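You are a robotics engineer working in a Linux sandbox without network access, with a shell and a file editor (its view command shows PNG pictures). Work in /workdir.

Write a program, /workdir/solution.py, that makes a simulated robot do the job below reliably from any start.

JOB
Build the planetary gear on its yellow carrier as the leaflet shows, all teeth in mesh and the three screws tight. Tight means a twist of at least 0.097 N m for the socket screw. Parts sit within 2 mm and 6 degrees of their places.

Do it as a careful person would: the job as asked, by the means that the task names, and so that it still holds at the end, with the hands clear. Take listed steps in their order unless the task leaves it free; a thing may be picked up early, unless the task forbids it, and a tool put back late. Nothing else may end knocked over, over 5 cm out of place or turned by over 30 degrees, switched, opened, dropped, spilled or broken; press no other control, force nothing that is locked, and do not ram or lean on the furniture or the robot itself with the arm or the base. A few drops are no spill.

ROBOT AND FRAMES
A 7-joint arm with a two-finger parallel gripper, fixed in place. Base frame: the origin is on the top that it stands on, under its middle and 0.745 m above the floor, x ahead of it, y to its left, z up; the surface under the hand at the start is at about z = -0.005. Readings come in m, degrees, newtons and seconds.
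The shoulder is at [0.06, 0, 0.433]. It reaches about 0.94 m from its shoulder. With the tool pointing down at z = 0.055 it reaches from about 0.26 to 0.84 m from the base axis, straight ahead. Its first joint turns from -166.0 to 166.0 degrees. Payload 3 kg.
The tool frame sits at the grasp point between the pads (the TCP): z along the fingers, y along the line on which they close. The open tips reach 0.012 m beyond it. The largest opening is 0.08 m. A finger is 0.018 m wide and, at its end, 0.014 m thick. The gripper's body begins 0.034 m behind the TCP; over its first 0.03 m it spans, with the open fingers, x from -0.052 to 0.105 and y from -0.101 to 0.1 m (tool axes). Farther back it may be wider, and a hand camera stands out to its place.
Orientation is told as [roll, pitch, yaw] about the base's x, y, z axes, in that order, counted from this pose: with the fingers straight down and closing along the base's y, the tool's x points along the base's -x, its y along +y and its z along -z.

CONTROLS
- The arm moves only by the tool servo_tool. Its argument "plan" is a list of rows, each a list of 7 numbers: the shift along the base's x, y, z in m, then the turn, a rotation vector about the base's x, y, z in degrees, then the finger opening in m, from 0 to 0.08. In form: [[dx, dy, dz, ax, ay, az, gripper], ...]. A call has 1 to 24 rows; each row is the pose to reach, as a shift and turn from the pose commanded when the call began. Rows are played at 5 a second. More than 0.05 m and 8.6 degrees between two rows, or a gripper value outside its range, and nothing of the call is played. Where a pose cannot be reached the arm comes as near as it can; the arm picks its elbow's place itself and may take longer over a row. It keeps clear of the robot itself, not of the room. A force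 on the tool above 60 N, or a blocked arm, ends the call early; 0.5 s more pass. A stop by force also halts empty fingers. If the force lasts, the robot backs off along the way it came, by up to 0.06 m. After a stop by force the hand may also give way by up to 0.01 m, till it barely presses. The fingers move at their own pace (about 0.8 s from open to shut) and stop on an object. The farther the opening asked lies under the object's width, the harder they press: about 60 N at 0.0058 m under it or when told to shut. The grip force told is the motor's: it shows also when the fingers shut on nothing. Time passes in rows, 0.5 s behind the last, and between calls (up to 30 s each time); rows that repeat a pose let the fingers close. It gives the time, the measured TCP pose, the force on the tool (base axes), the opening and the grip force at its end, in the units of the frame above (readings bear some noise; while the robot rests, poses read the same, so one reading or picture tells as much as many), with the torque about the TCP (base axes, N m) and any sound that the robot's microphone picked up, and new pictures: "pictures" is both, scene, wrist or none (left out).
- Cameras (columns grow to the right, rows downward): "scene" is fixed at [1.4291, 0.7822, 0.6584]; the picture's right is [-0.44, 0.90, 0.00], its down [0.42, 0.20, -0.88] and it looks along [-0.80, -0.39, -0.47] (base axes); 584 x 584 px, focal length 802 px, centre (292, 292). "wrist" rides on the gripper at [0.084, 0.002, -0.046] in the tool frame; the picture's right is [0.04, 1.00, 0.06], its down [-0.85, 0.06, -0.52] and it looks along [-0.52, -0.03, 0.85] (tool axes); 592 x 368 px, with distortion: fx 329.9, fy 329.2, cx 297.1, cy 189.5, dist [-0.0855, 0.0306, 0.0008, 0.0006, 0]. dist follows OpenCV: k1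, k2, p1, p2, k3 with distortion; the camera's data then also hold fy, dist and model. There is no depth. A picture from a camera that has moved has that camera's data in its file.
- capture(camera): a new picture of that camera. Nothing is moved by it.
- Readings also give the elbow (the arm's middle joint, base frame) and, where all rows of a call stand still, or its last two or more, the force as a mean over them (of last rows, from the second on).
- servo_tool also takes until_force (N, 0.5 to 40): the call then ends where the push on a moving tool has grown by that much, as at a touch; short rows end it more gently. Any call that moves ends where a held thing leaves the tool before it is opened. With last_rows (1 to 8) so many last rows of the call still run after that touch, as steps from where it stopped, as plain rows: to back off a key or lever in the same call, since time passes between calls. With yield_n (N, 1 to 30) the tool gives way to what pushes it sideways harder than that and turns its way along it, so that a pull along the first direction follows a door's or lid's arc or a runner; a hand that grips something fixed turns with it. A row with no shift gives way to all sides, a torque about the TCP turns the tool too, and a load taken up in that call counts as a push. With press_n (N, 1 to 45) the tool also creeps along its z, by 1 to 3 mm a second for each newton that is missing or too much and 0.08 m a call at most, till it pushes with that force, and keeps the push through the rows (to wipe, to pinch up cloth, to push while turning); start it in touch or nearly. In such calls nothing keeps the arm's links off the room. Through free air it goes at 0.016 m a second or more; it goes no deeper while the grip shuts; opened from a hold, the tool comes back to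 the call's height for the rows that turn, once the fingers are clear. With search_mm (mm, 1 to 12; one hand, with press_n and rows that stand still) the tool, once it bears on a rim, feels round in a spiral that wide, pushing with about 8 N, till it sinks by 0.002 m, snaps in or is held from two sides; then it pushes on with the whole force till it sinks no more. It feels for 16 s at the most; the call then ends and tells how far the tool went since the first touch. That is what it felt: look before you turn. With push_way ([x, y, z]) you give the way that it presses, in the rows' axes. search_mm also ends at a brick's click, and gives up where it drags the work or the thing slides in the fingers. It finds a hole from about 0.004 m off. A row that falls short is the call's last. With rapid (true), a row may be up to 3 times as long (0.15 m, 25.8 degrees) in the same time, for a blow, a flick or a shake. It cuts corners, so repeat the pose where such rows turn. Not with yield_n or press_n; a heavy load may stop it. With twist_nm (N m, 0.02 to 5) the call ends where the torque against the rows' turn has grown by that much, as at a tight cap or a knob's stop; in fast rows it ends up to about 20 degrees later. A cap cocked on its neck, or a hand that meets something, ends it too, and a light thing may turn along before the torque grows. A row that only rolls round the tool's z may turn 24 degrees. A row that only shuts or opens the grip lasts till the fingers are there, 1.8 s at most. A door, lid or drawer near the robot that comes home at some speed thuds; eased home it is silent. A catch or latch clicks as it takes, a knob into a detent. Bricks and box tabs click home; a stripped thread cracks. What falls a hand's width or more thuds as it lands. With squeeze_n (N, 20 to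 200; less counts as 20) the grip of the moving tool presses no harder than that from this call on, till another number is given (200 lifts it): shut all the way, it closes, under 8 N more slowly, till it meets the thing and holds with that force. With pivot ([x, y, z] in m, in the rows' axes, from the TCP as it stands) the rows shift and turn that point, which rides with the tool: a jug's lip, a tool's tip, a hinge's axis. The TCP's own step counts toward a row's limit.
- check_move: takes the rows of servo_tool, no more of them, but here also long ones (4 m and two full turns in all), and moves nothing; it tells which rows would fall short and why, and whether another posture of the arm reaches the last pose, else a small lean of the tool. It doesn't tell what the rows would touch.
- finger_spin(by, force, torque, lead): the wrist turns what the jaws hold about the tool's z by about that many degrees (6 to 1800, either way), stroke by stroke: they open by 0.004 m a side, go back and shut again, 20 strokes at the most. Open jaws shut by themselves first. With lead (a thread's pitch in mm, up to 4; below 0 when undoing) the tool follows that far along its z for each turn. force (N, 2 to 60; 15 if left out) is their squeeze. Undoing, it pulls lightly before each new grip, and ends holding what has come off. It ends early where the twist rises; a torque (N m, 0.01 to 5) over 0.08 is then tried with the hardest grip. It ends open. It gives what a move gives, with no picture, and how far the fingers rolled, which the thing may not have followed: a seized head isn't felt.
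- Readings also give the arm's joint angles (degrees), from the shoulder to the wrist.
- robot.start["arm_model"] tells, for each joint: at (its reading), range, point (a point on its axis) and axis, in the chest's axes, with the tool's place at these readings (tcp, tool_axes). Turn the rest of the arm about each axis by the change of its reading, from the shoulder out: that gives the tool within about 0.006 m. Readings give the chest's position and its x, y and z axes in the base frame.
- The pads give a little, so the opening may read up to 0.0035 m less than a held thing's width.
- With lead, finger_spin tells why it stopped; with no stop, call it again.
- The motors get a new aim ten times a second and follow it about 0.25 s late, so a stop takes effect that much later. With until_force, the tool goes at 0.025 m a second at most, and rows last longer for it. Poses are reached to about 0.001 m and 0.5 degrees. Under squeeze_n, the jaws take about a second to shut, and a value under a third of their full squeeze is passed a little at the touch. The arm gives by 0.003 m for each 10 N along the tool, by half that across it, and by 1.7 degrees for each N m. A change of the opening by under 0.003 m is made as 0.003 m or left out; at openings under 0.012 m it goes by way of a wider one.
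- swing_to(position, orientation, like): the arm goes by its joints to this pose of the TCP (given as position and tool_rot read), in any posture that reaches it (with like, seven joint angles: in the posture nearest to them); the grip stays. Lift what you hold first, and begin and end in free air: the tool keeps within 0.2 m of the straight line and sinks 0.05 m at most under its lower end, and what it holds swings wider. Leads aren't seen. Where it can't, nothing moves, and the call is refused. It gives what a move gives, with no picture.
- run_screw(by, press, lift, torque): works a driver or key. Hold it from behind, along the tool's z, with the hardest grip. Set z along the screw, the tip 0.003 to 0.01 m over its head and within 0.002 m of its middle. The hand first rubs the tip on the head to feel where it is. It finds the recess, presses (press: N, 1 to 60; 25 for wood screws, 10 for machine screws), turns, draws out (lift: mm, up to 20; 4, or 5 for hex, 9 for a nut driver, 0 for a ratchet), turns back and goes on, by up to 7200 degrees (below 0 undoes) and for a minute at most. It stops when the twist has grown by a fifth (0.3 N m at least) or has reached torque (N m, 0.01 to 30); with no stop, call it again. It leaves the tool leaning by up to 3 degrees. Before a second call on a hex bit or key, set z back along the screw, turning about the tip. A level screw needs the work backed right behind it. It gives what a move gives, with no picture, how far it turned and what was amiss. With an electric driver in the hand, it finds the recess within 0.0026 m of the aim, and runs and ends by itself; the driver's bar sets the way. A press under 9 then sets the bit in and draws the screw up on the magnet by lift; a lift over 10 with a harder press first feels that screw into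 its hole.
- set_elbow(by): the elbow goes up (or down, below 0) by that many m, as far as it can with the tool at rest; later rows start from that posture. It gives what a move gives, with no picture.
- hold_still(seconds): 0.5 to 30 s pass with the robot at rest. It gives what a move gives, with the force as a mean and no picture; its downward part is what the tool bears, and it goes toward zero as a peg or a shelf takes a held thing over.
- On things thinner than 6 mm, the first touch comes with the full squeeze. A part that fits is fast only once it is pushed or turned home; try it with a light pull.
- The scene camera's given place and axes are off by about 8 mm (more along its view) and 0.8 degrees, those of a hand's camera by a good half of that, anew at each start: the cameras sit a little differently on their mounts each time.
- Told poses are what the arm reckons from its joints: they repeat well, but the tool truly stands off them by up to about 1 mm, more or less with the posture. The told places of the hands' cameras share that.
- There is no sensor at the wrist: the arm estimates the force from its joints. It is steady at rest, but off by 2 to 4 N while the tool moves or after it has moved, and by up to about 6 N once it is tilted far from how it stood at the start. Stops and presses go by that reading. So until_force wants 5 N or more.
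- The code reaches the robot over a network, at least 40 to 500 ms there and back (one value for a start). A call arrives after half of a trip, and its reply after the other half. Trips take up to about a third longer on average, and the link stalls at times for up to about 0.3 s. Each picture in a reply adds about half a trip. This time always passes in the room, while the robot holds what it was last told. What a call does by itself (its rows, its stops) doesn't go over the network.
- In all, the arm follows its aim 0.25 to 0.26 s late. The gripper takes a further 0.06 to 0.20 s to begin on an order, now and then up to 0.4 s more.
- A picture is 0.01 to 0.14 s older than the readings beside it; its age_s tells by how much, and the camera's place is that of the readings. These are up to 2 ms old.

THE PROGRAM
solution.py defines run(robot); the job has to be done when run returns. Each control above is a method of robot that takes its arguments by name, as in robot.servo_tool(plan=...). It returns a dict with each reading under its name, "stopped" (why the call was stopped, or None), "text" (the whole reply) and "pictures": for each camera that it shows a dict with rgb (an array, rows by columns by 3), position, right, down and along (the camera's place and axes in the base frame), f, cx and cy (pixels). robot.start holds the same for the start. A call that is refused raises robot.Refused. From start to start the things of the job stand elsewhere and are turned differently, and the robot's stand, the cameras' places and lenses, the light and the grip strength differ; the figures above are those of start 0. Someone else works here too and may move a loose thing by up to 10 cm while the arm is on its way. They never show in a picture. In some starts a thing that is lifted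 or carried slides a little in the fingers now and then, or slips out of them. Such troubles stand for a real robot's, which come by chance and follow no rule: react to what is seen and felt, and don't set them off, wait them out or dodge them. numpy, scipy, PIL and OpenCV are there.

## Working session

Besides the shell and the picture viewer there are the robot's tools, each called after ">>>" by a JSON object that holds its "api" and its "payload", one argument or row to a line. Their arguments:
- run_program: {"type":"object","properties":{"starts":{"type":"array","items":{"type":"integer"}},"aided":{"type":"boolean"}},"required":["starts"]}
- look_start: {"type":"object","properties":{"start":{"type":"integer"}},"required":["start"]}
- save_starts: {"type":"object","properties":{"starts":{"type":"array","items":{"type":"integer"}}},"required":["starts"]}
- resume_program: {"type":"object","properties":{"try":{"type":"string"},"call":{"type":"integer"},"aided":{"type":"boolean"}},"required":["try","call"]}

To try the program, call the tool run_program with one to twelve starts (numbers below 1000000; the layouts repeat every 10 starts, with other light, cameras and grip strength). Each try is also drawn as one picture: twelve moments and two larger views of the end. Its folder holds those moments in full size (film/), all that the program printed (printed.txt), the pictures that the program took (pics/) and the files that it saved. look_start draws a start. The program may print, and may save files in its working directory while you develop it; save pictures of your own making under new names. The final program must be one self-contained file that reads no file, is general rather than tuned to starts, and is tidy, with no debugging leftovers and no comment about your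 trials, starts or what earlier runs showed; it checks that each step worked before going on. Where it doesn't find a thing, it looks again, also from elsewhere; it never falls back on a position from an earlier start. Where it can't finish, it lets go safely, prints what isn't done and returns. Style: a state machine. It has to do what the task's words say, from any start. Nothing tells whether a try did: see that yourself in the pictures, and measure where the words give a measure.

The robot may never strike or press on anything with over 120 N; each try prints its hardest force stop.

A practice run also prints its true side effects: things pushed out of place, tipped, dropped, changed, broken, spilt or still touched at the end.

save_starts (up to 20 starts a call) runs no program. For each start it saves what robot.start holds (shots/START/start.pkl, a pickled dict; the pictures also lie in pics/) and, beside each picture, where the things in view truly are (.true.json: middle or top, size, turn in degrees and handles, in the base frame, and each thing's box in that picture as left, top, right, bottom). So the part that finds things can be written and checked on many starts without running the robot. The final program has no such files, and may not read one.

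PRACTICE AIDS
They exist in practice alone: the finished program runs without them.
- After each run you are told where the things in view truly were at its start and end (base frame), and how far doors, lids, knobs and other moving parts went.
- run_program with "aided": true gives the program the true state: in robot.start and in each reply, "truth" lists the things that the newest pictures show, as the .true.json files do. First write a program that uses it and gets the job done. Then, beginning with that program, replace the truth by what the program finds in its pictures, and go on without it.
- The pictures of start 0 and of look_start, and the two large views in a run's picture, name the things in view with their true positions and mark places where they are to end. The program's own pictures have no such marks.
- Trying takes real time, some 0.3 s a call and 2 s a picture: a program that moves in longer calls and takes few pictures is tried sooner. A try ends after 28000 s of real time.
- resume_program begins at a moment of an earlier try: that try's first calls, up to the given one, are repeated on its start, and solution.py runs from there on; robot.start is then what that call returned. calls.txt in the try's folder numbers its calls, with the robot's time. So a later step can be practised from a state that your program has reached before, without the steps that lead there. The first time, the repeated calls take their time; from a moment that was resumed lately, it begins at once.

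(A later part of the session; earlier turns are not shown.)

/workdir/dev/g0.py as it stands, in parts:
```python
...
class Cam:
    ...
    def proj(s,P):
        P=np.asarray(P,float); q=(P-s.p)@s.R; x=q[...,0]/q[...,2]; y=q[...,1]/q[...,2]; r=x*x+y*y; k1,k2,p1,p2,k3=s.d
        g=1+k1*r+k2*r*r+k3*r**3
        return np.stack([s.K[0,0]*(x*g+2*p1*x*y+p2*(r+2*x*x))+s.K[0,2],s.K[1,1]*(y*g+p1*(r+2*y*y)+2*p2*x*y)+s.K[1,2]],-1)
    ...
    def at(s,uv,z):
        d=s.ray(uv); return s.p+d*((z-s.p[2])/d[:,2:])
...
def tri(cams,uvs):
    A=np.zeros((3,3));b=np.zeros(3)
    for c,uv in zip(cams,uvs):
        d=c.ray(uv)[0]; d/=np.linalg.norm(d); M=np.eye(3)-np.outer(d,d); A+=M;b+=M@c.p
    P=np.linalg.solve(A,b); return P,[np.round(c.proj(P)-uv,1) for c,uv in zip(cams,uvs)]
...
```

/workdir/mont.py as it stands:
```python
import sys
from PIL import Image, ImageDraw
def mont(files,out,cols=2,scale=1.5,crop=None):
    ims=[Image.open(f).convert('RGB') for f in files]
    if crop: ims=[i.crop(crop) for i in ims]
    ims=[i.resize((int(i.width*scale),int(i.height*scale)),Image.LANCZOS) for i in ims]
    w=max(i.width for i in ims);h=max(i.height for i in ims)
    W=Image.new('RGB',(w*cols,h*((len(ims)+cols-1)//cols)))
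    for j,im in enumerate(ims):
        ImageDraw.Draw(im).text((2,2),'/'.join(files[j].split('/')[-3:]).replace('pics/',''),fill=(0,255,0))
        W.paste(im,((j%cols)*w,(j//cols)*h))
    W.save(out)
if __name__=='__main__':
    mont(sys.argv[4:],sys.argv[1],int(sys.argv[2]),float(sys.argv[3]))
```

View /workdir/v/m.png

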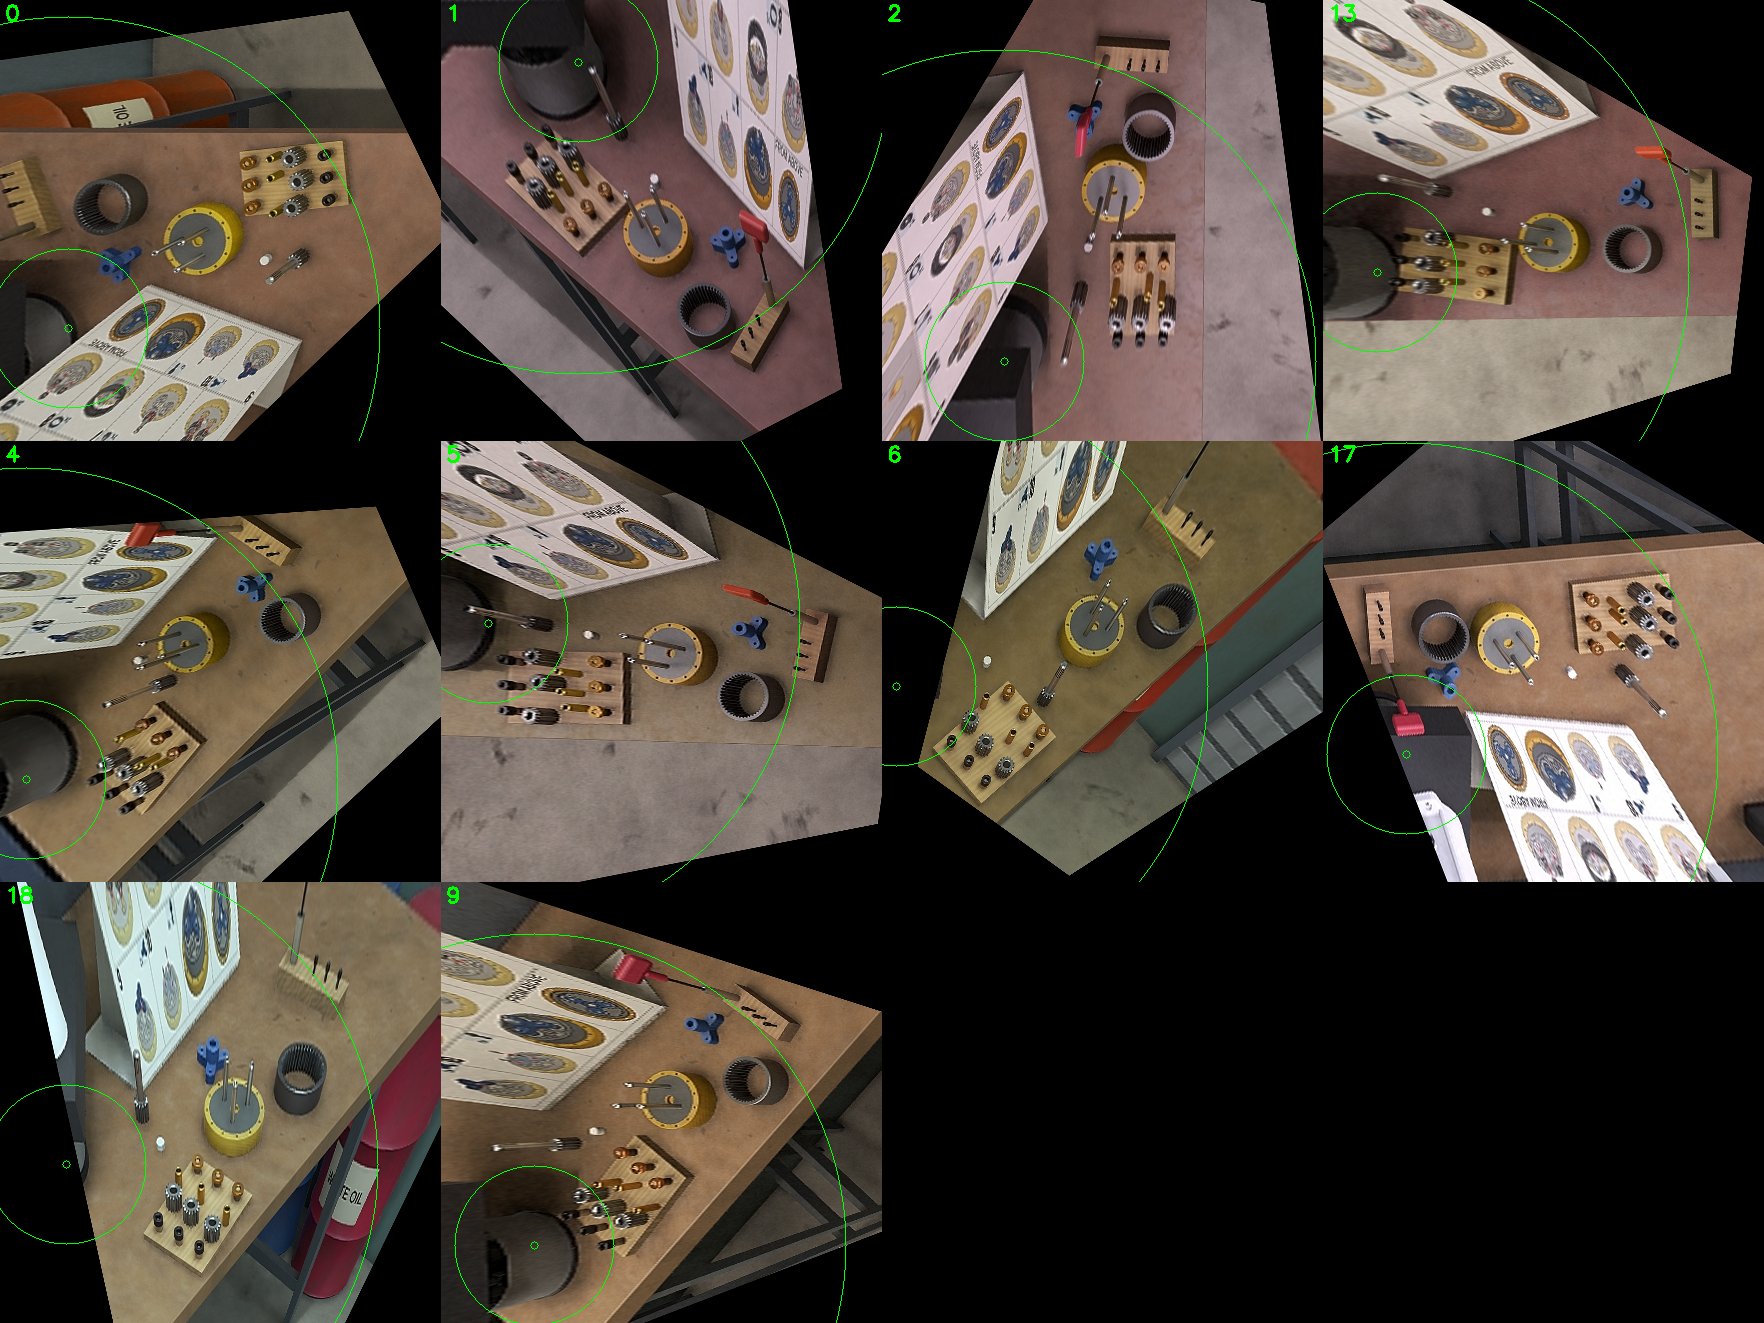

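View /workdir/v/sc12.png

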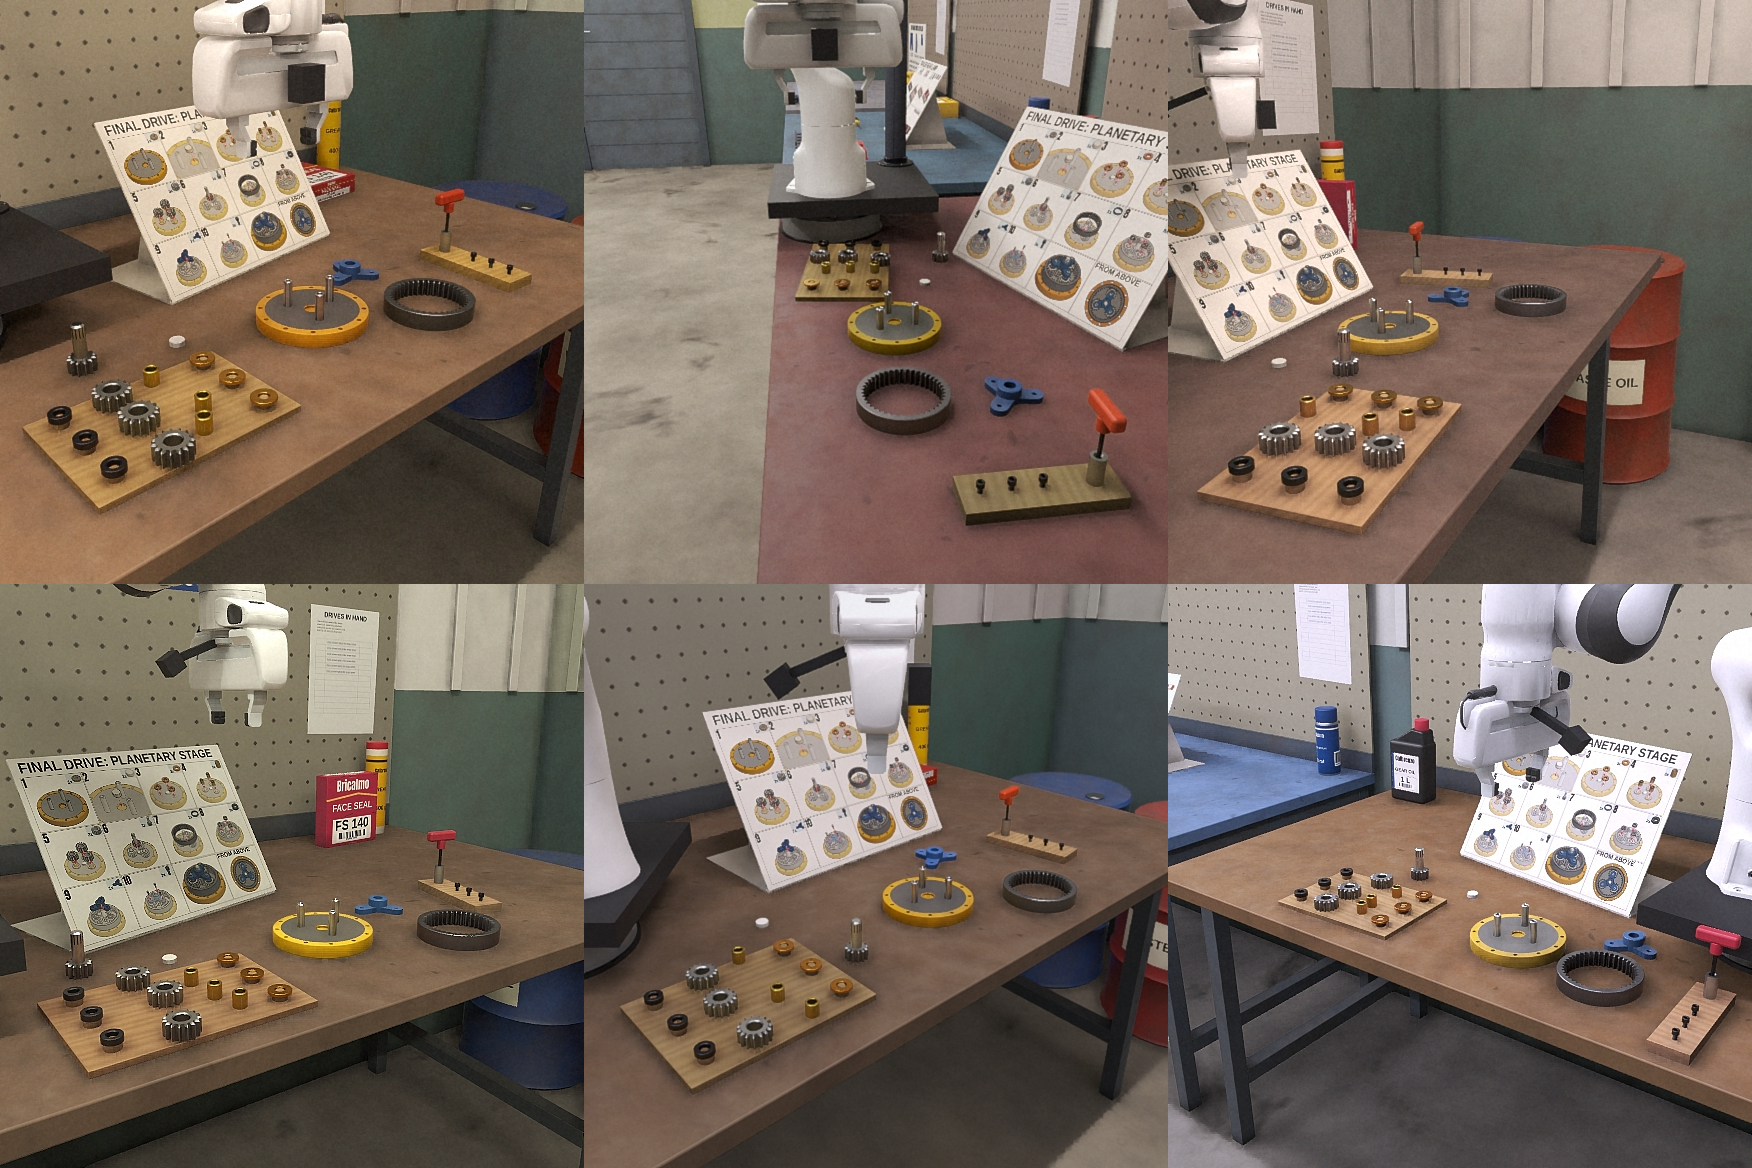

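```bash
cd /workdir && cat > dev/g4.py <<'EOF'
import sys,json; sys.path.insert(0,'dev')
from g0 import *
from PIL import Image
np.set_printoptions(precision=3,suppress=True,linewidth=150)
D=[pickle.load(open(f'shots/{i}/start.pkl','rb')) for i in range(20)]
S=[Cam(d['pictures']['scene']) for d in D]
def T(name,**k):
    P,r=tri([S[int(a[1:])] for a in k],list(k.values())); print(name,P,np.abs(r).max()); return P
T('FL top',s0=(297,188),s3=(366,228),s13=(356,197),s9=(233,271))
T('FL bot',s0=(297,207),s3=(366,243),s13=(356,213),s9=(233,290))
T('FR top',s3=(192,228),s13=(184,203),s9=(48,273),s1=(323,232),s8=(236,256))
T('BL top',s0=(378,147),s3=(353,202),s9=(241,240))
for n,a,b in (('tl',(1630-1168,183),(95,123)),('bl',(1553-1168,323),(172,303)),('br',(1693-1168,429),(330,234))): T('leaf2'+n,s2=a,s12=b)
for n,a,b in (('tl',(1618-1168,732-584),(7,759-584)),('bl',(1558-1168,852-584),(76,953-584)),('br',(1683-1168,951-584),(272,883-584))): T('leaf5'+n,s5=a,s15=b)
# side views of the hand
ims=[]
for i,ax in ((16,0),(14,0),(3,1),(11,1)):
    d=D[i]; p=np.array(d['position']); a=np.arange(-.14,.14,.0006); z=np.arange(.30,-.03,-.0006)
    A,Z=np.meshgrid(a,z); P=np.zeros(A.shape+(3,))+p; P[...,ax]+=A*(-1 if ax==0 else 1); P[...,2]+=Z
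    uv=S[i].proj(P).astype(np.float32); im=cv2.remap(S[i].rgb,uv[...,0],uv[...,1],2)
    for x in np.arange(-.12,.13,.02):
        for h in np.arange(-.02,.3,.02): cv2.circle(im,(int((x+.14)/.0006),int((.3-h)/.0006)),2 if abs(x)<.001 or abs(h*10-round(h*10))<.01 else 1,(0,255,0),-1)
    ims.append(im)
Image.fromarray(np.hstack(ims)).save('v/m.png')
for i in (3,5,1,9):
    t=json.load(open(f'shots/{i}/pics/000_scene.true.json'))['things']; print(i,[(x['name'][:3],x['centre'][:2]) for x in t if np.hypot(x['centre'][0]-.06,x['centre'][1])<.26])
EOF
python3 dev/g4.py
```

```text
FL top [0.194 0.194 0.119] 14.6
FL bot [0.198 0.195 0.087] 12.8
FR top [ 0.127 -0.146  0.091] 11.9
BL top [-0.245  0.183  0.087] 7.9
leaf2tl [0.008 0.273 0.236] 9.0
leaf2bl [ 0.141  0.295 -0.004] 6.7
leaf2br [ 0.078  0.691 -0.009] 7.6
leaf5tl [0.225 0.185 0.266] 1.4
leaf5bl [0.255 0.066 0.03 ] 9.7
leaf5br [0.65  0.163 0.019] 8.0
3 [('nee', [0.291, -0.022]), ('nee', [0.292, 0.023]), ('nee', [0.3, 0.067]), ('pla', [0.231, -0.032]), ('pla', [0.239, 0.022]), ('pla', [0.261, 0.082]), ('spa', [0.166, -0.023]), ('spa', [0.174, 0.031]), ('spa', [0.181, 0.084])]
5 [('pla', [0.275, -0.09]), ('spa', [0.2, -0.216]), ('spa', [0.201, -0.157]), ('spa', [0.201, -0.097]), ('sun', [0.239, -0.004])]
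1 [('pla', [0.052, -0.25]), ('spa', [-0.001, -0.203]), ('sun', [0.153, -0.153])]
9 [('pla', [0.264, 0.127]), ('pla', [0.22, 0.164]), ('spa', [0.266, 0.04]), ('spa', [0.222, 0.077]), ('spa', [0.178, 0.114])]
```

View /workdir/v/m.png

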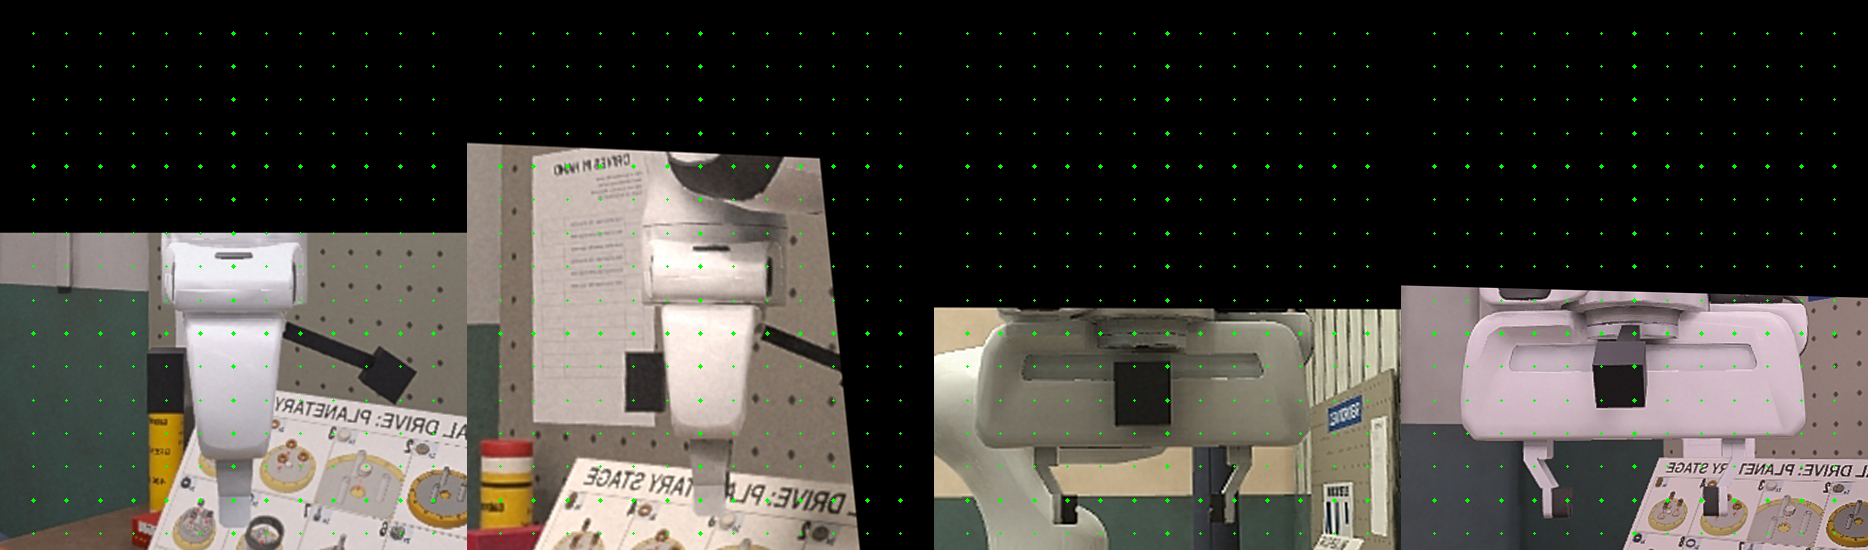

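```bash
cd /workdir && cat > dev/x.py <<'EOF'
import numpy as np, time, pickle, os
from scipy.spatial.transform import Rotation as Rot
class X:
    def __init__(s,robot):
        s.robot=robot; s.r=robot.start; s.sync(); s.g=s.r['opening']; s.log=[]
    def sync(s):
        s.p=np.array(s.r['position']); s.R=Rot.from_euler('xyz',s.r['tool_rot'],degrees=True)
    def show(s,tag=''):
        r=s.r
        ex={k:v for k,v in r.items() if k not in('stopped','text','time','position','tool_rot','contact_force','wrist_torque','opening','finger_force','joint angles','elbow','chest position','chest axes','pictures','truth',"joints allow a turn about the tool's z of")}
        print(tag,r['time'],r['position'],np.round((np.array(r['position'])-s.p)*1000,1),r['tool_rot'],r['contact_force'],r['wrist_torque'],r['opening'],r['finger_force'],r['stopped'],ex)
    def go(s,p=None,e=None,g=None,pic=None,hold=0,step=0.04,tag='',d=None,**kw):
        if g is not None: s.g=g
        if d is not None: p=s.p+d
        if p is None: p=s.p
        R=Rot.from_euler('xyz',e,degrees=True) if e is not None else s.R
        d=np.array(p)-s.p; rv=(R*s.R.inv()).as_rotvec(degrees=True)
        n=int(max(1,np.ceil(np.linalg.norm(d)/step),np.ceil(np.linalg.norm(rv)/8)))
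        rows=[[*(d*k/n),*(rv*k/n),s.g] for k in range(1,n+1)]
        rows+= [rows[-1]]*hold
        s.r=r=s.robot.servo_tool(plan=[[float(x) for x in q] for q in rows[:24]],**({'pictures':'wrist'} if pic else {}),**kw)
        s.p=np.array(p,float); s.R=R; s.show(pic or tag)
        if r['stopped']: s.sync()
        if pic: s.log.append((pic,r))
    def call(s,name,**kw):
        s.r=getattr(s.robot,name)(**kw); s.show(name); s.sync()
    def save(s): pickle.dump(s.log,open('log.pkl','wb'))
EOF
cat dev/x.py > solution.py; cat >> solution.py <<'EOF'
def run(robot):
    x=X(robot)
    x.go([0.40,0.1,0.33],[0,15,0],pic='plate')
    x.go([0.36,-0.1,0.33],[0,25,-20],pic='plate')
    x.go([0.30,0.2,0.33],[0,30,40],pic='plate')
    x.go([0.55,0.1,0.33],[0,25,0],pic='plate')
    x.go([0.15,0.33,0.3],[0,30,80],pic='plate')
    S=np.array([-0.0104,0.4170,0.0252])
    x.go(S+[0,0,0.15],[0,0,100])
    x.go(S+[0,0,0.15],[0,0,201],g=0.025)
    x.go(S+[0,0,0.05])
    for k in range(3): x.go(tag='zero')
    for k in range(4): x.go(d=[0.0003,0,0],tag='x')
    for k in range(4): x.go(d=[-0.0003,0,0],tag='-x')
    for k in range(4): x.go(d=[0,0,-0.005],tag='-z')
    x.go(S+[0,0,0.012-0.006],step=0.01,pic='grasp')
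    x.go(g=0,pic='grasp',squeeze_n=30)
    x.go(d=[0,0,0.04],step=0.008,pic='held')
    x.go(d=[0,0,0.11])
    x.go([0.3,0.35,0.18],[0,0,100])
    P=np.array([0.45832,0.28350,0.054])
    x.go(P+[0,0,0.04],[0,0,51],pic='held')
    x.go(P+[0,0,0.006],step=0.003,until_force=6,pic='in')
    x.go(tag='zero')
    x.call('finger_spin',by=360,lead=1.0,torque=0.15)
    x.go(pic='spin')
    for k in range(3):
        x.call('finger_spin',by=1800,lead=1.0,torque=0.15)
        x.go(pic='spin')
    x.go(d=[0,0,0.03],pic='done')
    x.save()
EOF
```

```text
(no output)
```

>>> {"api": "run_program", "payload": {
  "starts": [0]
}}

```text
start 0: the program ran to its end; ended at 216 s after 40 calls; force stops 0; side effects: us gear carrier was pushed out of place; us gear screw1 is still touched; picture: runs/004_start0/film.png
truly, at the start (base frame, m): thrust washer middle [0.55, 0.44, 0.015], turned 29.0 degrees; thrust washer middle [0.555, 0.387, 0.015], turned -167.0 degrees; thrust washer middle [0.56, 0.333, 0.015], turned 165.0 degrees; needle bearing middle [0.615, 0.455, 0.014], turned 150.0 degrees; needle bearing middle [0.617, 0.409, 0.014], turned 81.0 degrees; needle bearing middle [0.624, 0.326, 0.014], turned -177.0 degrees; planet gear middle [0.661, 0.454, 0.014], turned -62.0 degrees; planet gear middle [0.68, 0.4, 0.014], turned -21.0 degrees; planet gear middle [0.667, 0.338, 0.014], turned 127.0 degrees; spacer collar middle [0.736, 0.46, 0.017], turned -174.0 degrees; spacer collar middle [0.742, 0.406, 0.017], turned -89.0 degrees; spacer collar middle [0.747, 0.353, 0.017], turned 156.0 degrees; thrust button middle [0.577, 0.196, -0.001], turned -170.0 degrees; sun gear middle [0.663, 0.203, 0.028], turned 165.0 degrees; ring gear middle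 [0.216, 0.34, 0.008], turned -161.0 degrees; keeper plate middle [0.226, 0.187, 0.007], turned -178.0 degrees
truly, at the end (base frame, m): thrust washer middle [0.55, 0.44, 0.015], turned 29.0 degrees; thrust washer middle [0.555, 0.387, 0.015], turned -167.0 degrees; thrust washer middle [0.56, 0.333, 0.015], turned 165.0 degrees; needle bearing middle [0.615, 0.455, 0.014], turned 150.0 degrees; needle bearing middle [0.617, 0.409, 0.014], turned 81.0 degrees; needle bearing middle [0.624, 0.326, 0.014], turned -177.0 degrees; planet gear middle [0.661, 0.454, 0.014], turned -62.0 degrees; planet gear middle [0.68, 0.4, 0.014], turned -21.0 degrees; planet gear middle [0.667, 0.338, 0.014], turned 127.0 degrees; spacer collar middle [0.736, 0.46, 0.017], turned -174.0 degrees; spacer collar middle [0.742, 0.406, 0.017], turned -89.0 degrees; spacer collar middle [0.747, 0.353, 0.017], turned 156.0 degrees; thrust button middle [0.577, 0.196, -0.001], turned -170.0 degrees; sun gear middle [0.663, 0.203, 0.028], turned 165.0 degrees; ring gear middle [0.216, 0.34, 0.008], turned -161.0 degrees; keeper plate middle [0.226, 0.187, 0.007], turned -178.0 degrees
e {}
 43.5 [0.3, 0.3495, 0.1798] [ 0.  -0.5 -0.2] [0.1, 0.3, 100.1] [-0.7, -1.5, 0.0] [0.0, -0.06, 0.18] 0.0092 32.5 None {}
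held 45.6 [0.4583, 0.2833, 0.0942] [-0.  -0.2  0.2] [0.1, -0.1, 51.0] [-1.9, 0.7, -0.4] [-0.27, -0.41, 0.1] 0.0092 33.2 None {}
in 47.9 [0.4579, 0.2834, 0.0782] [-0.4 -0.1 18.2] [0.0, -0.1, 51.0] [2.2, -1.2, 0.9] [-0.14, 0.15, 0.13] 0.0089 32.6 stopped in row 7: the force on the tool changed by as much as was asked; the commanded pose now lies on the row's line, as far along as the tool got {'stopped in row 7': "the force on the tool changed by as much as was asked; the commanded pose now lies on the row's line, as far along as the tool got"}
zero 48.8 [0.4579, 0.2834, 0.0782] [0. 0. 0.] [0.0, -0.1, 51.0] [2.1, -1.4, 0.9] [-0.12, 0.13, 0.13] 0.0089 32.4 None {'mean force': [2.21, -1.3, 0.94]}
finger_spin 76.0 [0.458, 0.2836, 0.0765] [ 0.1  0.2 -1.7] [-0.1, -0.3, 50.4] [1.0, 0.2, -1.3] [-0.3, 0.22, 0.1] 0.0162 0.1 None {'mean force': [0.98, 0.29, -1.32], 'fingers rolled': 360.0, 'strokes': 4}
spin 77.2 [0.4579, 0.2836, 0.0765] [-0.1  0.   0. ] [-0.1, -0.3, 50.5] [1.1, 0.2, -1.4] [-0.29, 0.23, 0.13] 0.0089 39.1 None {'mean force': [1.0, 0.24, -1.33]}
finger_spin 136.9 [0.4582, 0.2837, 0.0734] [ 0.2  0.1 -3.1] [-0.2, 0.7, -111.0] [0.2, -1.1, -1.3] [0.0, 0.0, 0.2] 0.0162 0.0 None {'mean force': [0.3, -0.96, -1.06], 'fingers rolled': 1060.0, 'strokes': 7}
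spin 138.3 [0.4582, 0.2838, 0.0734] [0.  0.1 0. ] [-0.2, 0.7, -111.0] [0.2, -0.9, -1.1] [-0.04, -0.02, 0.22] 0.0089 38.8 None {'mean force': [0.19, -1.02, -1.04]}
finger_spin 201.2 [0.4583, 0.2836, 0.0709] [ 0.1 -0.1 -2.5] [0.8, -0.3, 38.0] [0.5, -1.1, 0.2] [0.05, 0.15, 0.12] 0.0162 0.1 the twist at the wrist rose to the torque asked for {'mean force': [0.58, -1.25, 0.07], 'fingers rolled': 724.0, 'strokes': 7}
spin 202.4 [0.4583, 0.2836, 0.0709] [0. 0. 0.] [0.7, -0.3, 38.0] [0.8, -1.3, 0.0] [0.03, 0.16, 0.08] 0.0092 37.3 None {'mean force': [0.66, -1.22, 0.09]}
finger_spin 213.8 [0.4584, 0.2836, 0.0707] [ 0.1  0.  -0.2] [0.5, -0.3, 34.9] [-0.7, -0.9, 0.5] [-0.01, 0.04, 0.11] 0.0162 0.1 the twist at the wrist rose to the torque asked for {'mean force': [-0.83, -0.61, 0.38], 'fingers rolled': 2.0, 'strokes': 2}
spin 215.0 [0.4584, 0.2836, 0.0707] [0. 0. 0.] [0.5, -0.3, 35.0] [-0.8, -0.8, 0.7] [0.0, 0.04, 0.14] 0.0092 36.4 None {'mean force': [-0.7, -0.71, 0.42]}
done 216.0 [0.4564, 0.2822, 0.0916] [-2.  -1.4 -9.1] [0.5, 0.0, 35.0] [0.4, -3.4, -23.6] [0.12, 0.18, 0.07] 0.0092 36.4 None {}
```

```bash
cd /workdir; R=$(ls -d runs/* | tail -1); cat $R/printed.txt | cut -c1-600; F=($(ls $R/pics/*wrist.png)); python3 mont.py v/m.png 4 0.8 ${F[@]:1:16}
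```

```text
plate 2.2 [0.3996, 0.0994, 0.3305] [-0.4 -0.6  0.5] [0.4, 14.9, 0.2] [-1.5, 0.4, -1.2] [-0.15, -0.06, 0.12] 0.0799 0.0 None {}
plate 4.3 [0.3598, -0.1006, 0.33] [-0.2 -0.6  0. ] [0.2, 25.0, -19.8] [-0.9, 0.5, -0.1] [-0.25, -0.07, 0.05] 0.0799 0.0 None {}
plate 7.4 [0.3002, 0.1991, 0.3305] [ 0.2 -0.9  0.5] [0.0, 30.0, 39.8] [-1.0, -0.2, -0.6] [-0.1, -0.04, 0.21] 0.0799 0.1 None {}
plate 10.3 [0.5493, 0.1001, 0.3298] [-0.7  0.1 -0.2] [-0.1, 25.2, 0.1] [0.0, -0.5, -1.4] [-0.02, -0.07, 0.06] 0.0799 0.0 None {}
plate 14.2 [0.1508, 0.3299, 0.3002] [ 0.8 -0.1  0.2] [0.0, 30.0, 79.8] [-3.3, -1.3, -1.6] [-0.05, -0.29, 0.44] 0.0799 0.0 None {}
 16.1 [-0.0103, 0.417, 0.1756] [0.1 0.  0.4] [-0.2, 0.3, 99.9] [1.4, 0.9, -0.4] [-0.2, 0.23, 0.09] 0.0799 0.1 None {}
 19.4 [-0.0101, 0.4166, 0.1753] [ 0.3 -0.4  0.1] [0.1, -0.2, -158.8] [1.0, -0.4, -0.3] [-0.23, 0.09, 0.16] 0.0254 0.2 None {}
 21.4 [-0.0106, 0.4172, 0.0754] [-0.2  0.2  0.2] [0.1, -0.2, -159.0] [2.0, -1.7, -0.5] [0.15, 0.13, 0.19] 0.0254 0.1 None {}
zero 22.3 [-0.0107, 0.4171, 0.0754] [-0.3  0.1  0.2] [0.1, -0.2, -158.9] [2.1, -1.8, -0.5] [0.15, 0.13, 0.21] 0.0254 0.1 None {'mean force': [2.18, -1.75, -0.4]}
zero 23.1 [-0.0107, 0.4172, 0.0754] [-0.3  0.2  0.2] [0.1, -0.2, -158.9] [2.2, -1.7, -0.4] [0.16, 0.14, 0.21] 0.0254 0.0 None {'mean force': [2.25, -1.71, -0.39]}
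zero 24.0 [-0.0107, 0.4171, 0.0754] [-0.3  0.1  0.2] [0.1, -0.2, -158.9] [2.3, -1.7, -0.5] [0.14, 0.15, 0.2] 0.0254 0.1 None {'mean force': [2.24, -1.75, -0.4]}
x 24.9 [-0.0107, 0.4171, 0.0754] [-0.6  0.1  0.2] [0.1, -0.2, -158.9] [2.4, -1.7, -0.4] [0.15, 0.16, 0.2] 0.0254 0.0 None {}
x 25.7 [-0.0097, 0.4173, 0.0755] [0.1 0.3 0.3] [0.1, -0.2, -158.9] [1.1, -1.5, 0.2] [0.11, 0.01, 0.17] 0.0254 0.1 None {}
x 26.6 [-0.0097, 0.4173, 0.0754] [-0.2  0.3  0.2] [0.1, -0.2, -158.9] [1.2, -1.4, 0.3] [0.09, 0.03, 0.17] 0.0254 0.0 None {}
x 27.5 [-0.0096, 0.4173, 0.0754] [-0.4  0.3  0.2] [0.1, -0.2, -158.9] [1.3, -1.2, 0.3] [0.07, 0.03, 0.17] 0.0254 0.1 None {}
-x 28.3 [-0.0097, 0.4173, 0.0754] [-0.2  0.3  0.2] [0.1, -0.2, -158.9] [1.3, -1.6, 0.5] [0.11, 0.03, 0.17] 0.0254 0.2 None {}
-x 29.2 [-0.0096, 0.4173, 0.0754] [0.2 0.3 0.2] [0.1, -0.2, -158.9] [1.3, -1.5, 0.3] [0.1, 0.04, 0.16] 0.0254 0.0 None {}
-x 30.1 [-0.0096, 0.4173, 0.0754] [0.5 0.3 0.2] [0.1, -0.2, -158.9] [1.3, -1.4, 0.4] [0.1, 0.04, 0.16] 0.0254 0.1 None {}
-x 30.9 [-0.0108, 0.417, 0.0752] [-0.4  0.   0. ] [0.1, -0.2, -159.0] [1.1, -0.9, 0.1] [0.07, 0.04, 0.17] 0.0254 0.0 None {}
-z 31.8 [-0.0107, 0.4173, 0.0712] [-0.3  0.3  1. ] [0.1, -0.2, -159.0] [0.4, -1.0, 0.9] [0.08, -0.03, 0.21] 0.0254 0.0 None {}
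-z 32.6 [-0.0105, 0.417, 0.0652] [-0.1  0.   0. ] [0.2, -0.2, -158.9] [-0.5, -0.6, 0.9] [-0.05, -0.11, 0.22] 0.0254 0.0 None {}
-z 33.5 [-0.0107, 0.4176, 0.0609] [-0.3  0.6  0.7] [0.1, -0.2, -158.9] [-0.6, -1.0, -0.1] [-0.08, -0.04, 0.16] 0.0254 0.0 None {}
-z 34.4 [-0.0104, 0.4174, 0.0555] [0.  0.4 0.3] [0.1, -0.2, -158.9] [-0.6, -1.9, 0.6] [0.09, -0.02, 0.17] 0.0254 0.1 None {}
grasp 35.6 [-0.0102, 0.4173, 0.0321] [0.2 0.3 0.9] [0.1, -0.2, -158.9] [1.3, -0.4, 1.6] [0.04, 0.14, 0.17] 0.0254 0.0 None {}
grasp 37.2 [-0.0102, 0.4173, 0.0322] [0.2 0.3 1. ] [0.1, -0.2, -158.9] [1.3, -0.4, 1.5] [0.03, 0.15, 0.18] 0.0095 36.3 None {'mean force': [1.35, -0.29, 1.6]}
held 38.9 [-0.0103, 0.4172, 0.0718] [0.1 0.2 0.6] [0.1, -0.1, -159.0] [0.4, -0.1, -0.6] [-0.24, 0.0, 0.13] 0.0095 36.2 None {}
 40.3 [-0.0103, 0.4167, 0.1824] [ 0.1 -0.3  1.2] [0.0, -0.2, -158.9] [1.2, -1.0, -1.3] [0.02, 0.21, 0.21] 0.0095 35.6 None {}
 43.5 [0.3, 0.3495, 0.1798] [ 0.  -0.5 -0.2] [0.1, 0.3, 100.1] [-0.7, -1.5, 0.0] [0.0, -0.06, 0.18] 0.0092 32.5 None {}
held 45.6 [0.4583, 0.2833, 0.0942] [-0.  -0.2  0.2] [0.1, -0.1, 51.0] [-1.9, 0.7, -0.4] [-0.27, -0.41, 0.1] 0.0092 33.2 None {}
in 47.9 [0.4579, 0.2834, 0.0782] [-0.4 -0.1 18.2] [0.0, -0.1, 51.0] [2.2, -1.2, 0.9] [-0.14, 0.15, 0.13] 0.0089 32.6 stopped in row 7: the force on the tool changed by as much as was asked; the commanded pose now lies on the row's line, as far along as the tool got {'stopped in row 7': "the force on the tool changed by as much as was asked; the commanded pose now lies on the row's line, as far along as the tool got"}
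zero 48.8 [0.4579, 0.2834, 0.0782] [0. 0. 0.] [0.0, -0.1, 51.0] [2.1, -1.4, 0.9] [-0.12, 0.13, 0.13] 0.0089 32.4 None {'mean force': [2.21, -1.3, 0.94]}
finger_spin 76.0 [0.458, 0.2836, 0.0765] [ 0.1  0.2 -1.7] [-0.1, -0.3, 50.4] [1.0, 0.2, -1.3] [-0.3, 0.22, 0.1] 0.0162 0.1 None {'mean force': [0.98, 0.29, -1.32], 'fingers rolled': 360.0, 'strokes': 4}
spin 77.2 [0.4579, 0.2836, 0.0765] [-0.1  0.   0. ] [-0.1, -0.3, 50.5] [1.1, 0.2, -1.4] [-0.29, 0.23, 0.13] 0.0089 39.1 None {'mean force': [1.0, 0.24, -1.33]}
finger_spin 136.9 [0.4582, 0.2837, 0.0734] [ 0.2  0.1 -3.1] [-0.2, 0.7, -111.0] [0.2, -1.1, -1.3] [0.0, 0.0, 0.2] 0.0162 0.0 None {'mean force': [0.3, -0.96, -1.06], 'fingers rolled': 1060.0, 'strokes': 7}
spin 138.3 [0.4582, 0.2838, 0.0734] [0.  0.1 0. ] [-0.2, 0.7, -111.0] [0.2, -0.9, -1.1] [-0.04, -0.02, 0.22] 0.0089 38.8 None {'mean force': [0.19, -1.02, -1.04]}
finger_spin 201.2 [0.4583, 0.2836, 0.0709] [ 0.1 -0.1 -2.5] [0.8, -0.3, 38.0] [0.5, -1.1, 0.2] [0.05, 0.15, 0.12] 0.0162 0.1 the twist at the wrist rose to the torque asked for {'mean force': [0.58, -1.25, 0.07], 'fingers rolled': 724.0, 'strokes': 7}
spin 202.4 [0.4583, 0.2836, 0.0709] [0. 0. 0.] [0.7, -0.3, 38.0] [0.8, -1.3, 0.0] [0.03, 0.16, 0.08] 0.0092 37.3 None {'mean force': [0.66, -1.22, 0.09]}
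finger_spin 213.8 [0.4584, 0.2836, 0.0707] [ 0.1  0.  -0.2] [0.5, -0.3, 34.9] [-0.7, -0.9, 0.5] [-0.01, 0.04, 0.11] 0.0162 0.1 the twist at the wrist rose to the torque asked for {'mean force': [-0.83, -0.61, 0.38], 'fingers rolled': 2.0, 'strokes': 2}
spin 215.0 [0.4584, 0.2836, 0.0707] [0. 0. 0.] [0.5, -0.3, 35.0] [-0.8, -0.8, 0.7] [0.0, 0.04, 0.14] 0.0092 36.4 None {'mean force': [-0.7, -0.71, 0.42]}
done 216.0 [0.4564, 0.2822, 0.0916] [-2.  -1.4 -9.1] [0.5, 0.0, 35.0] [0.4, -3.4, -23.6] [0.12, 0.18, 0.07] 0.0092 36.4 None {}
```

View /workdir/v/m.png

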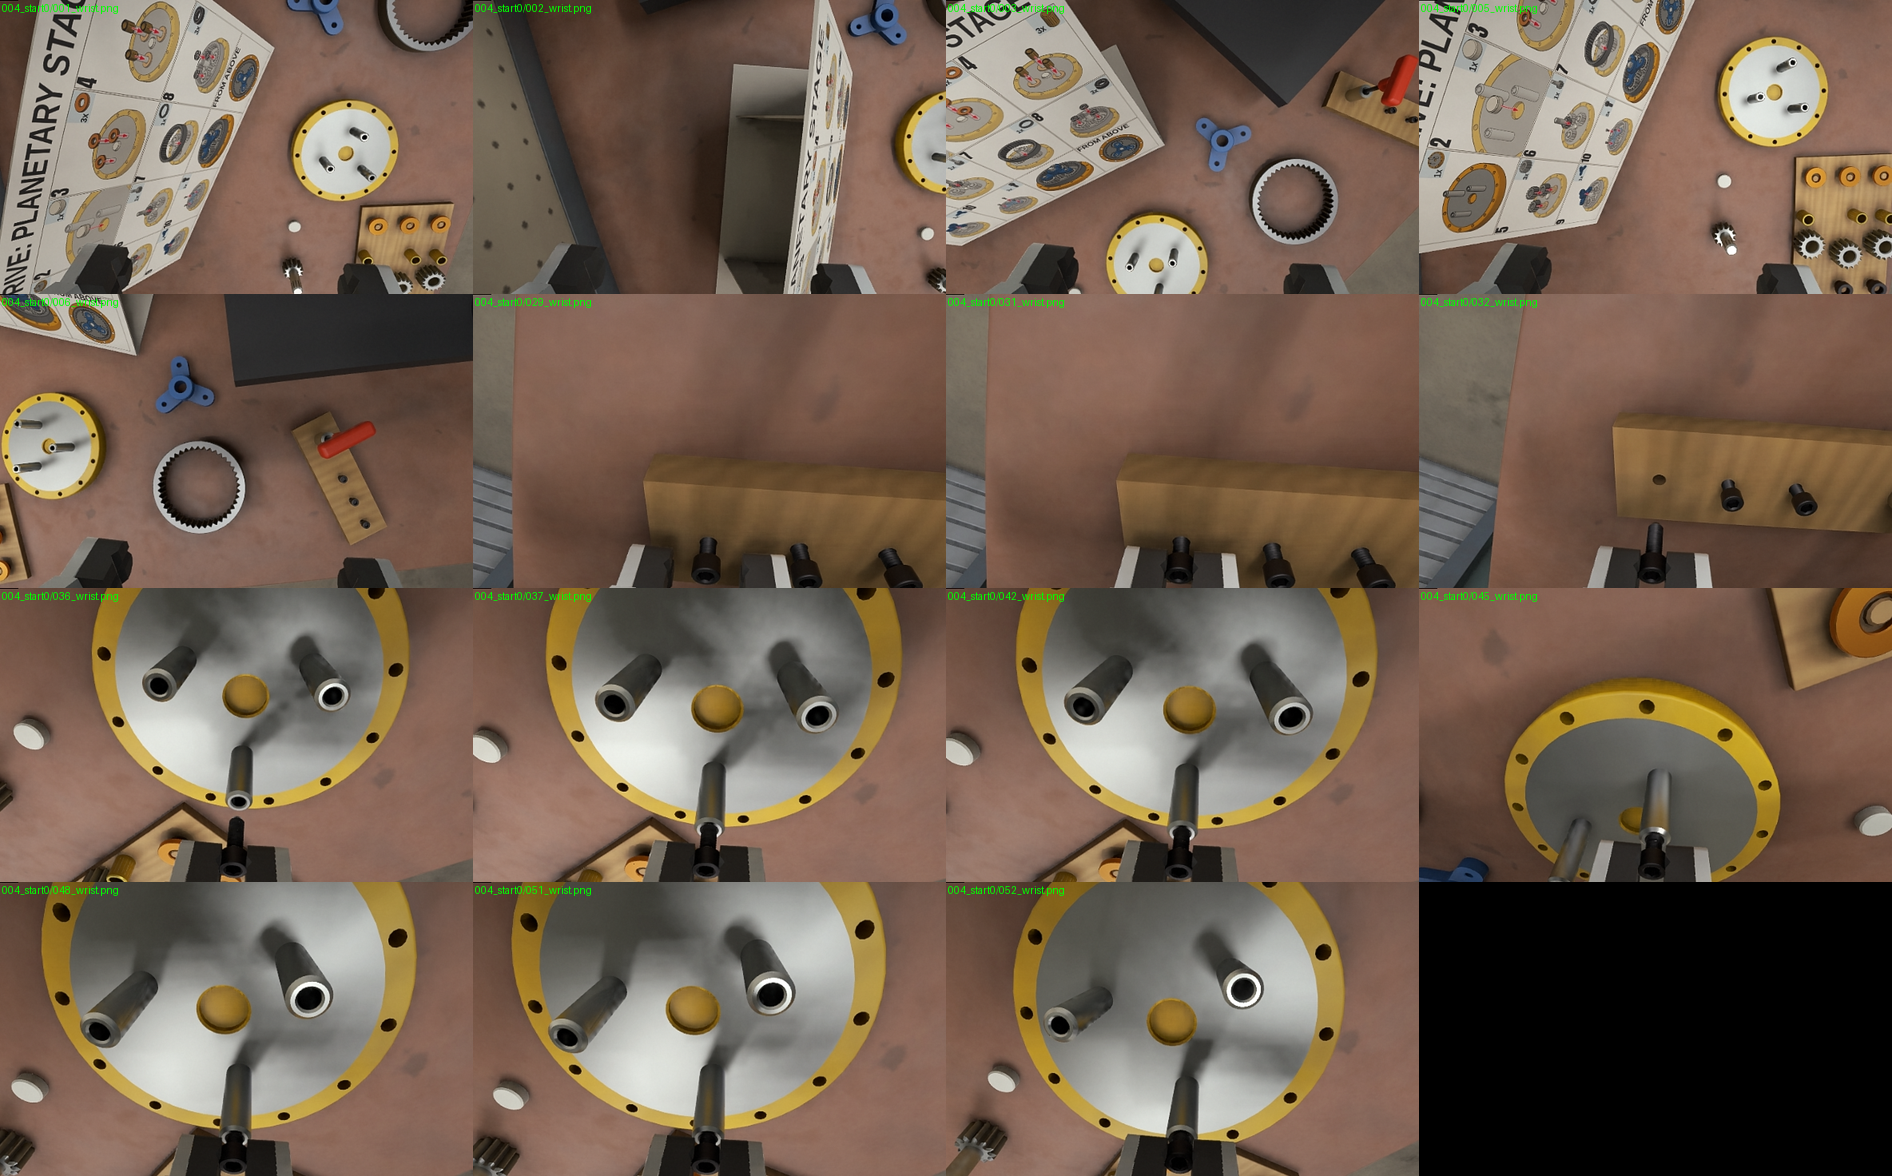

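```bash
cd /workdir && tail -8 runs/004_start0/calls.txt; cat dev/x.py > solution.py; cat >> solution.py <<'EOF'
def run(robot):
    x=X(robot)
    y=x.r['tool_rot'][2]
    x.go(g=0,squeeze_n=200,tag='grip')
    for k in range(1,13): x.go(e=[0,0,y+2.5*k],tag='undo')
    y+=30
    for k in range(1,25): x.go(e=[0,0,y-2.5*k],tag='do')
    y-=60
    for k in range(1,16): x.go(e=[0,0,y+2.5*k],tag='undo')
    x.go(g=0.02,hold=3)
    x.go(d=[0,0,0.12])
    S=np.array([-0.0104,0.4170,0.0252]); u=np.array([-.356,.934,0])
    x.go(S+[0,0,0.18],[0,0,100])
    x.go(S+0.055*u+[0,0,0.15],[0,0,201],g=0)
    x.go(S+0.055*u+[0,0,-0.012])
    for k in range(10): x.go(d=-0.003*u,tag='push')
    x.go(d=0.02*u,pic='a')
    x.go(d=[0,0,0.12])
EOF
cat > dev/g5.py <<'EOF'
import sys; sys.path.insert(0,'dev')
from g0 import *
np.set_printoptions(precision=1,suppress=True,linewidth=150)
log=pickle.load(open('runs/004_start0/log.pkl','rb')); X=np.load('dev/cal0.npy')
S=[Cam(r['pictures']['wrist'],X[5:]) for n,r in log]
def T(name,**k):
    P,r=tri([S[int(a[1:])] for a in k],np.array(list(k.values()))/.8); print(name,P*1000,np.abs(r).max()); return P
T('FLtop',v2=(343,104),v4=(234,87)); T('FLbot',v2=(339,107),v4=(236,93))
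T('leaf br',v0=(274,47),v2=(219,145),v4=(137,61)); print(S[3].at([(179/.8,224/.8)],-.004)*1000)
T('4',v0=(84,78),v2=(20,86)); T('8',v0=(186,100),v2=(96,140)); T('7',v0=(151,165),v3=(160,68));T('3',v0=(62,182),v3=(66,48))
print(S[4].at(np.array([(234,87),(470,68),(226,5)])/.8,.1)*1000)
print(S[1].at(np.array([(170,10),(240,2)])/.8,.1)*1000)
from PIL import Image
Image.fromarray(np.hstack([S[0].rgb,S[1].rgb,S[2].rgb])).save('v/m.png')
EOF
python3 dev/g5.py
```

```text
33 77.2 s servo_tool
34 136.9 s finger_spin
35 138.3 s servo_tool
36 201.2 s finger_spin
37 202.4 s servo_tool
38 213.8 s finger_spin
39 215.0 s servo_tool
40 216.0 s servo_tool
FLtop [146.7 217.  104.3] 0.2
FLbot [145.5 219.3  83.6] 0.4
leaf br [289.6 134.8  -2.1] 1.3
[[665.4  -1.9  -4. ]]
4 [337.9  10.7 241.9] 20.4
8 [357.   49.3 160.8] 6.7
7 [435.7  -3.8 116.2] 3.5
3 [433.3 -67.2 183.2] 3.6
[[ 146.9  216.1  100. ]
 [-112.9  223.5  100. ]
 [ 145.3  124.7  100. ]]
[[ 155.4 -128.8  100. ]
 [ 171.7  -49.1  100. ]]
```

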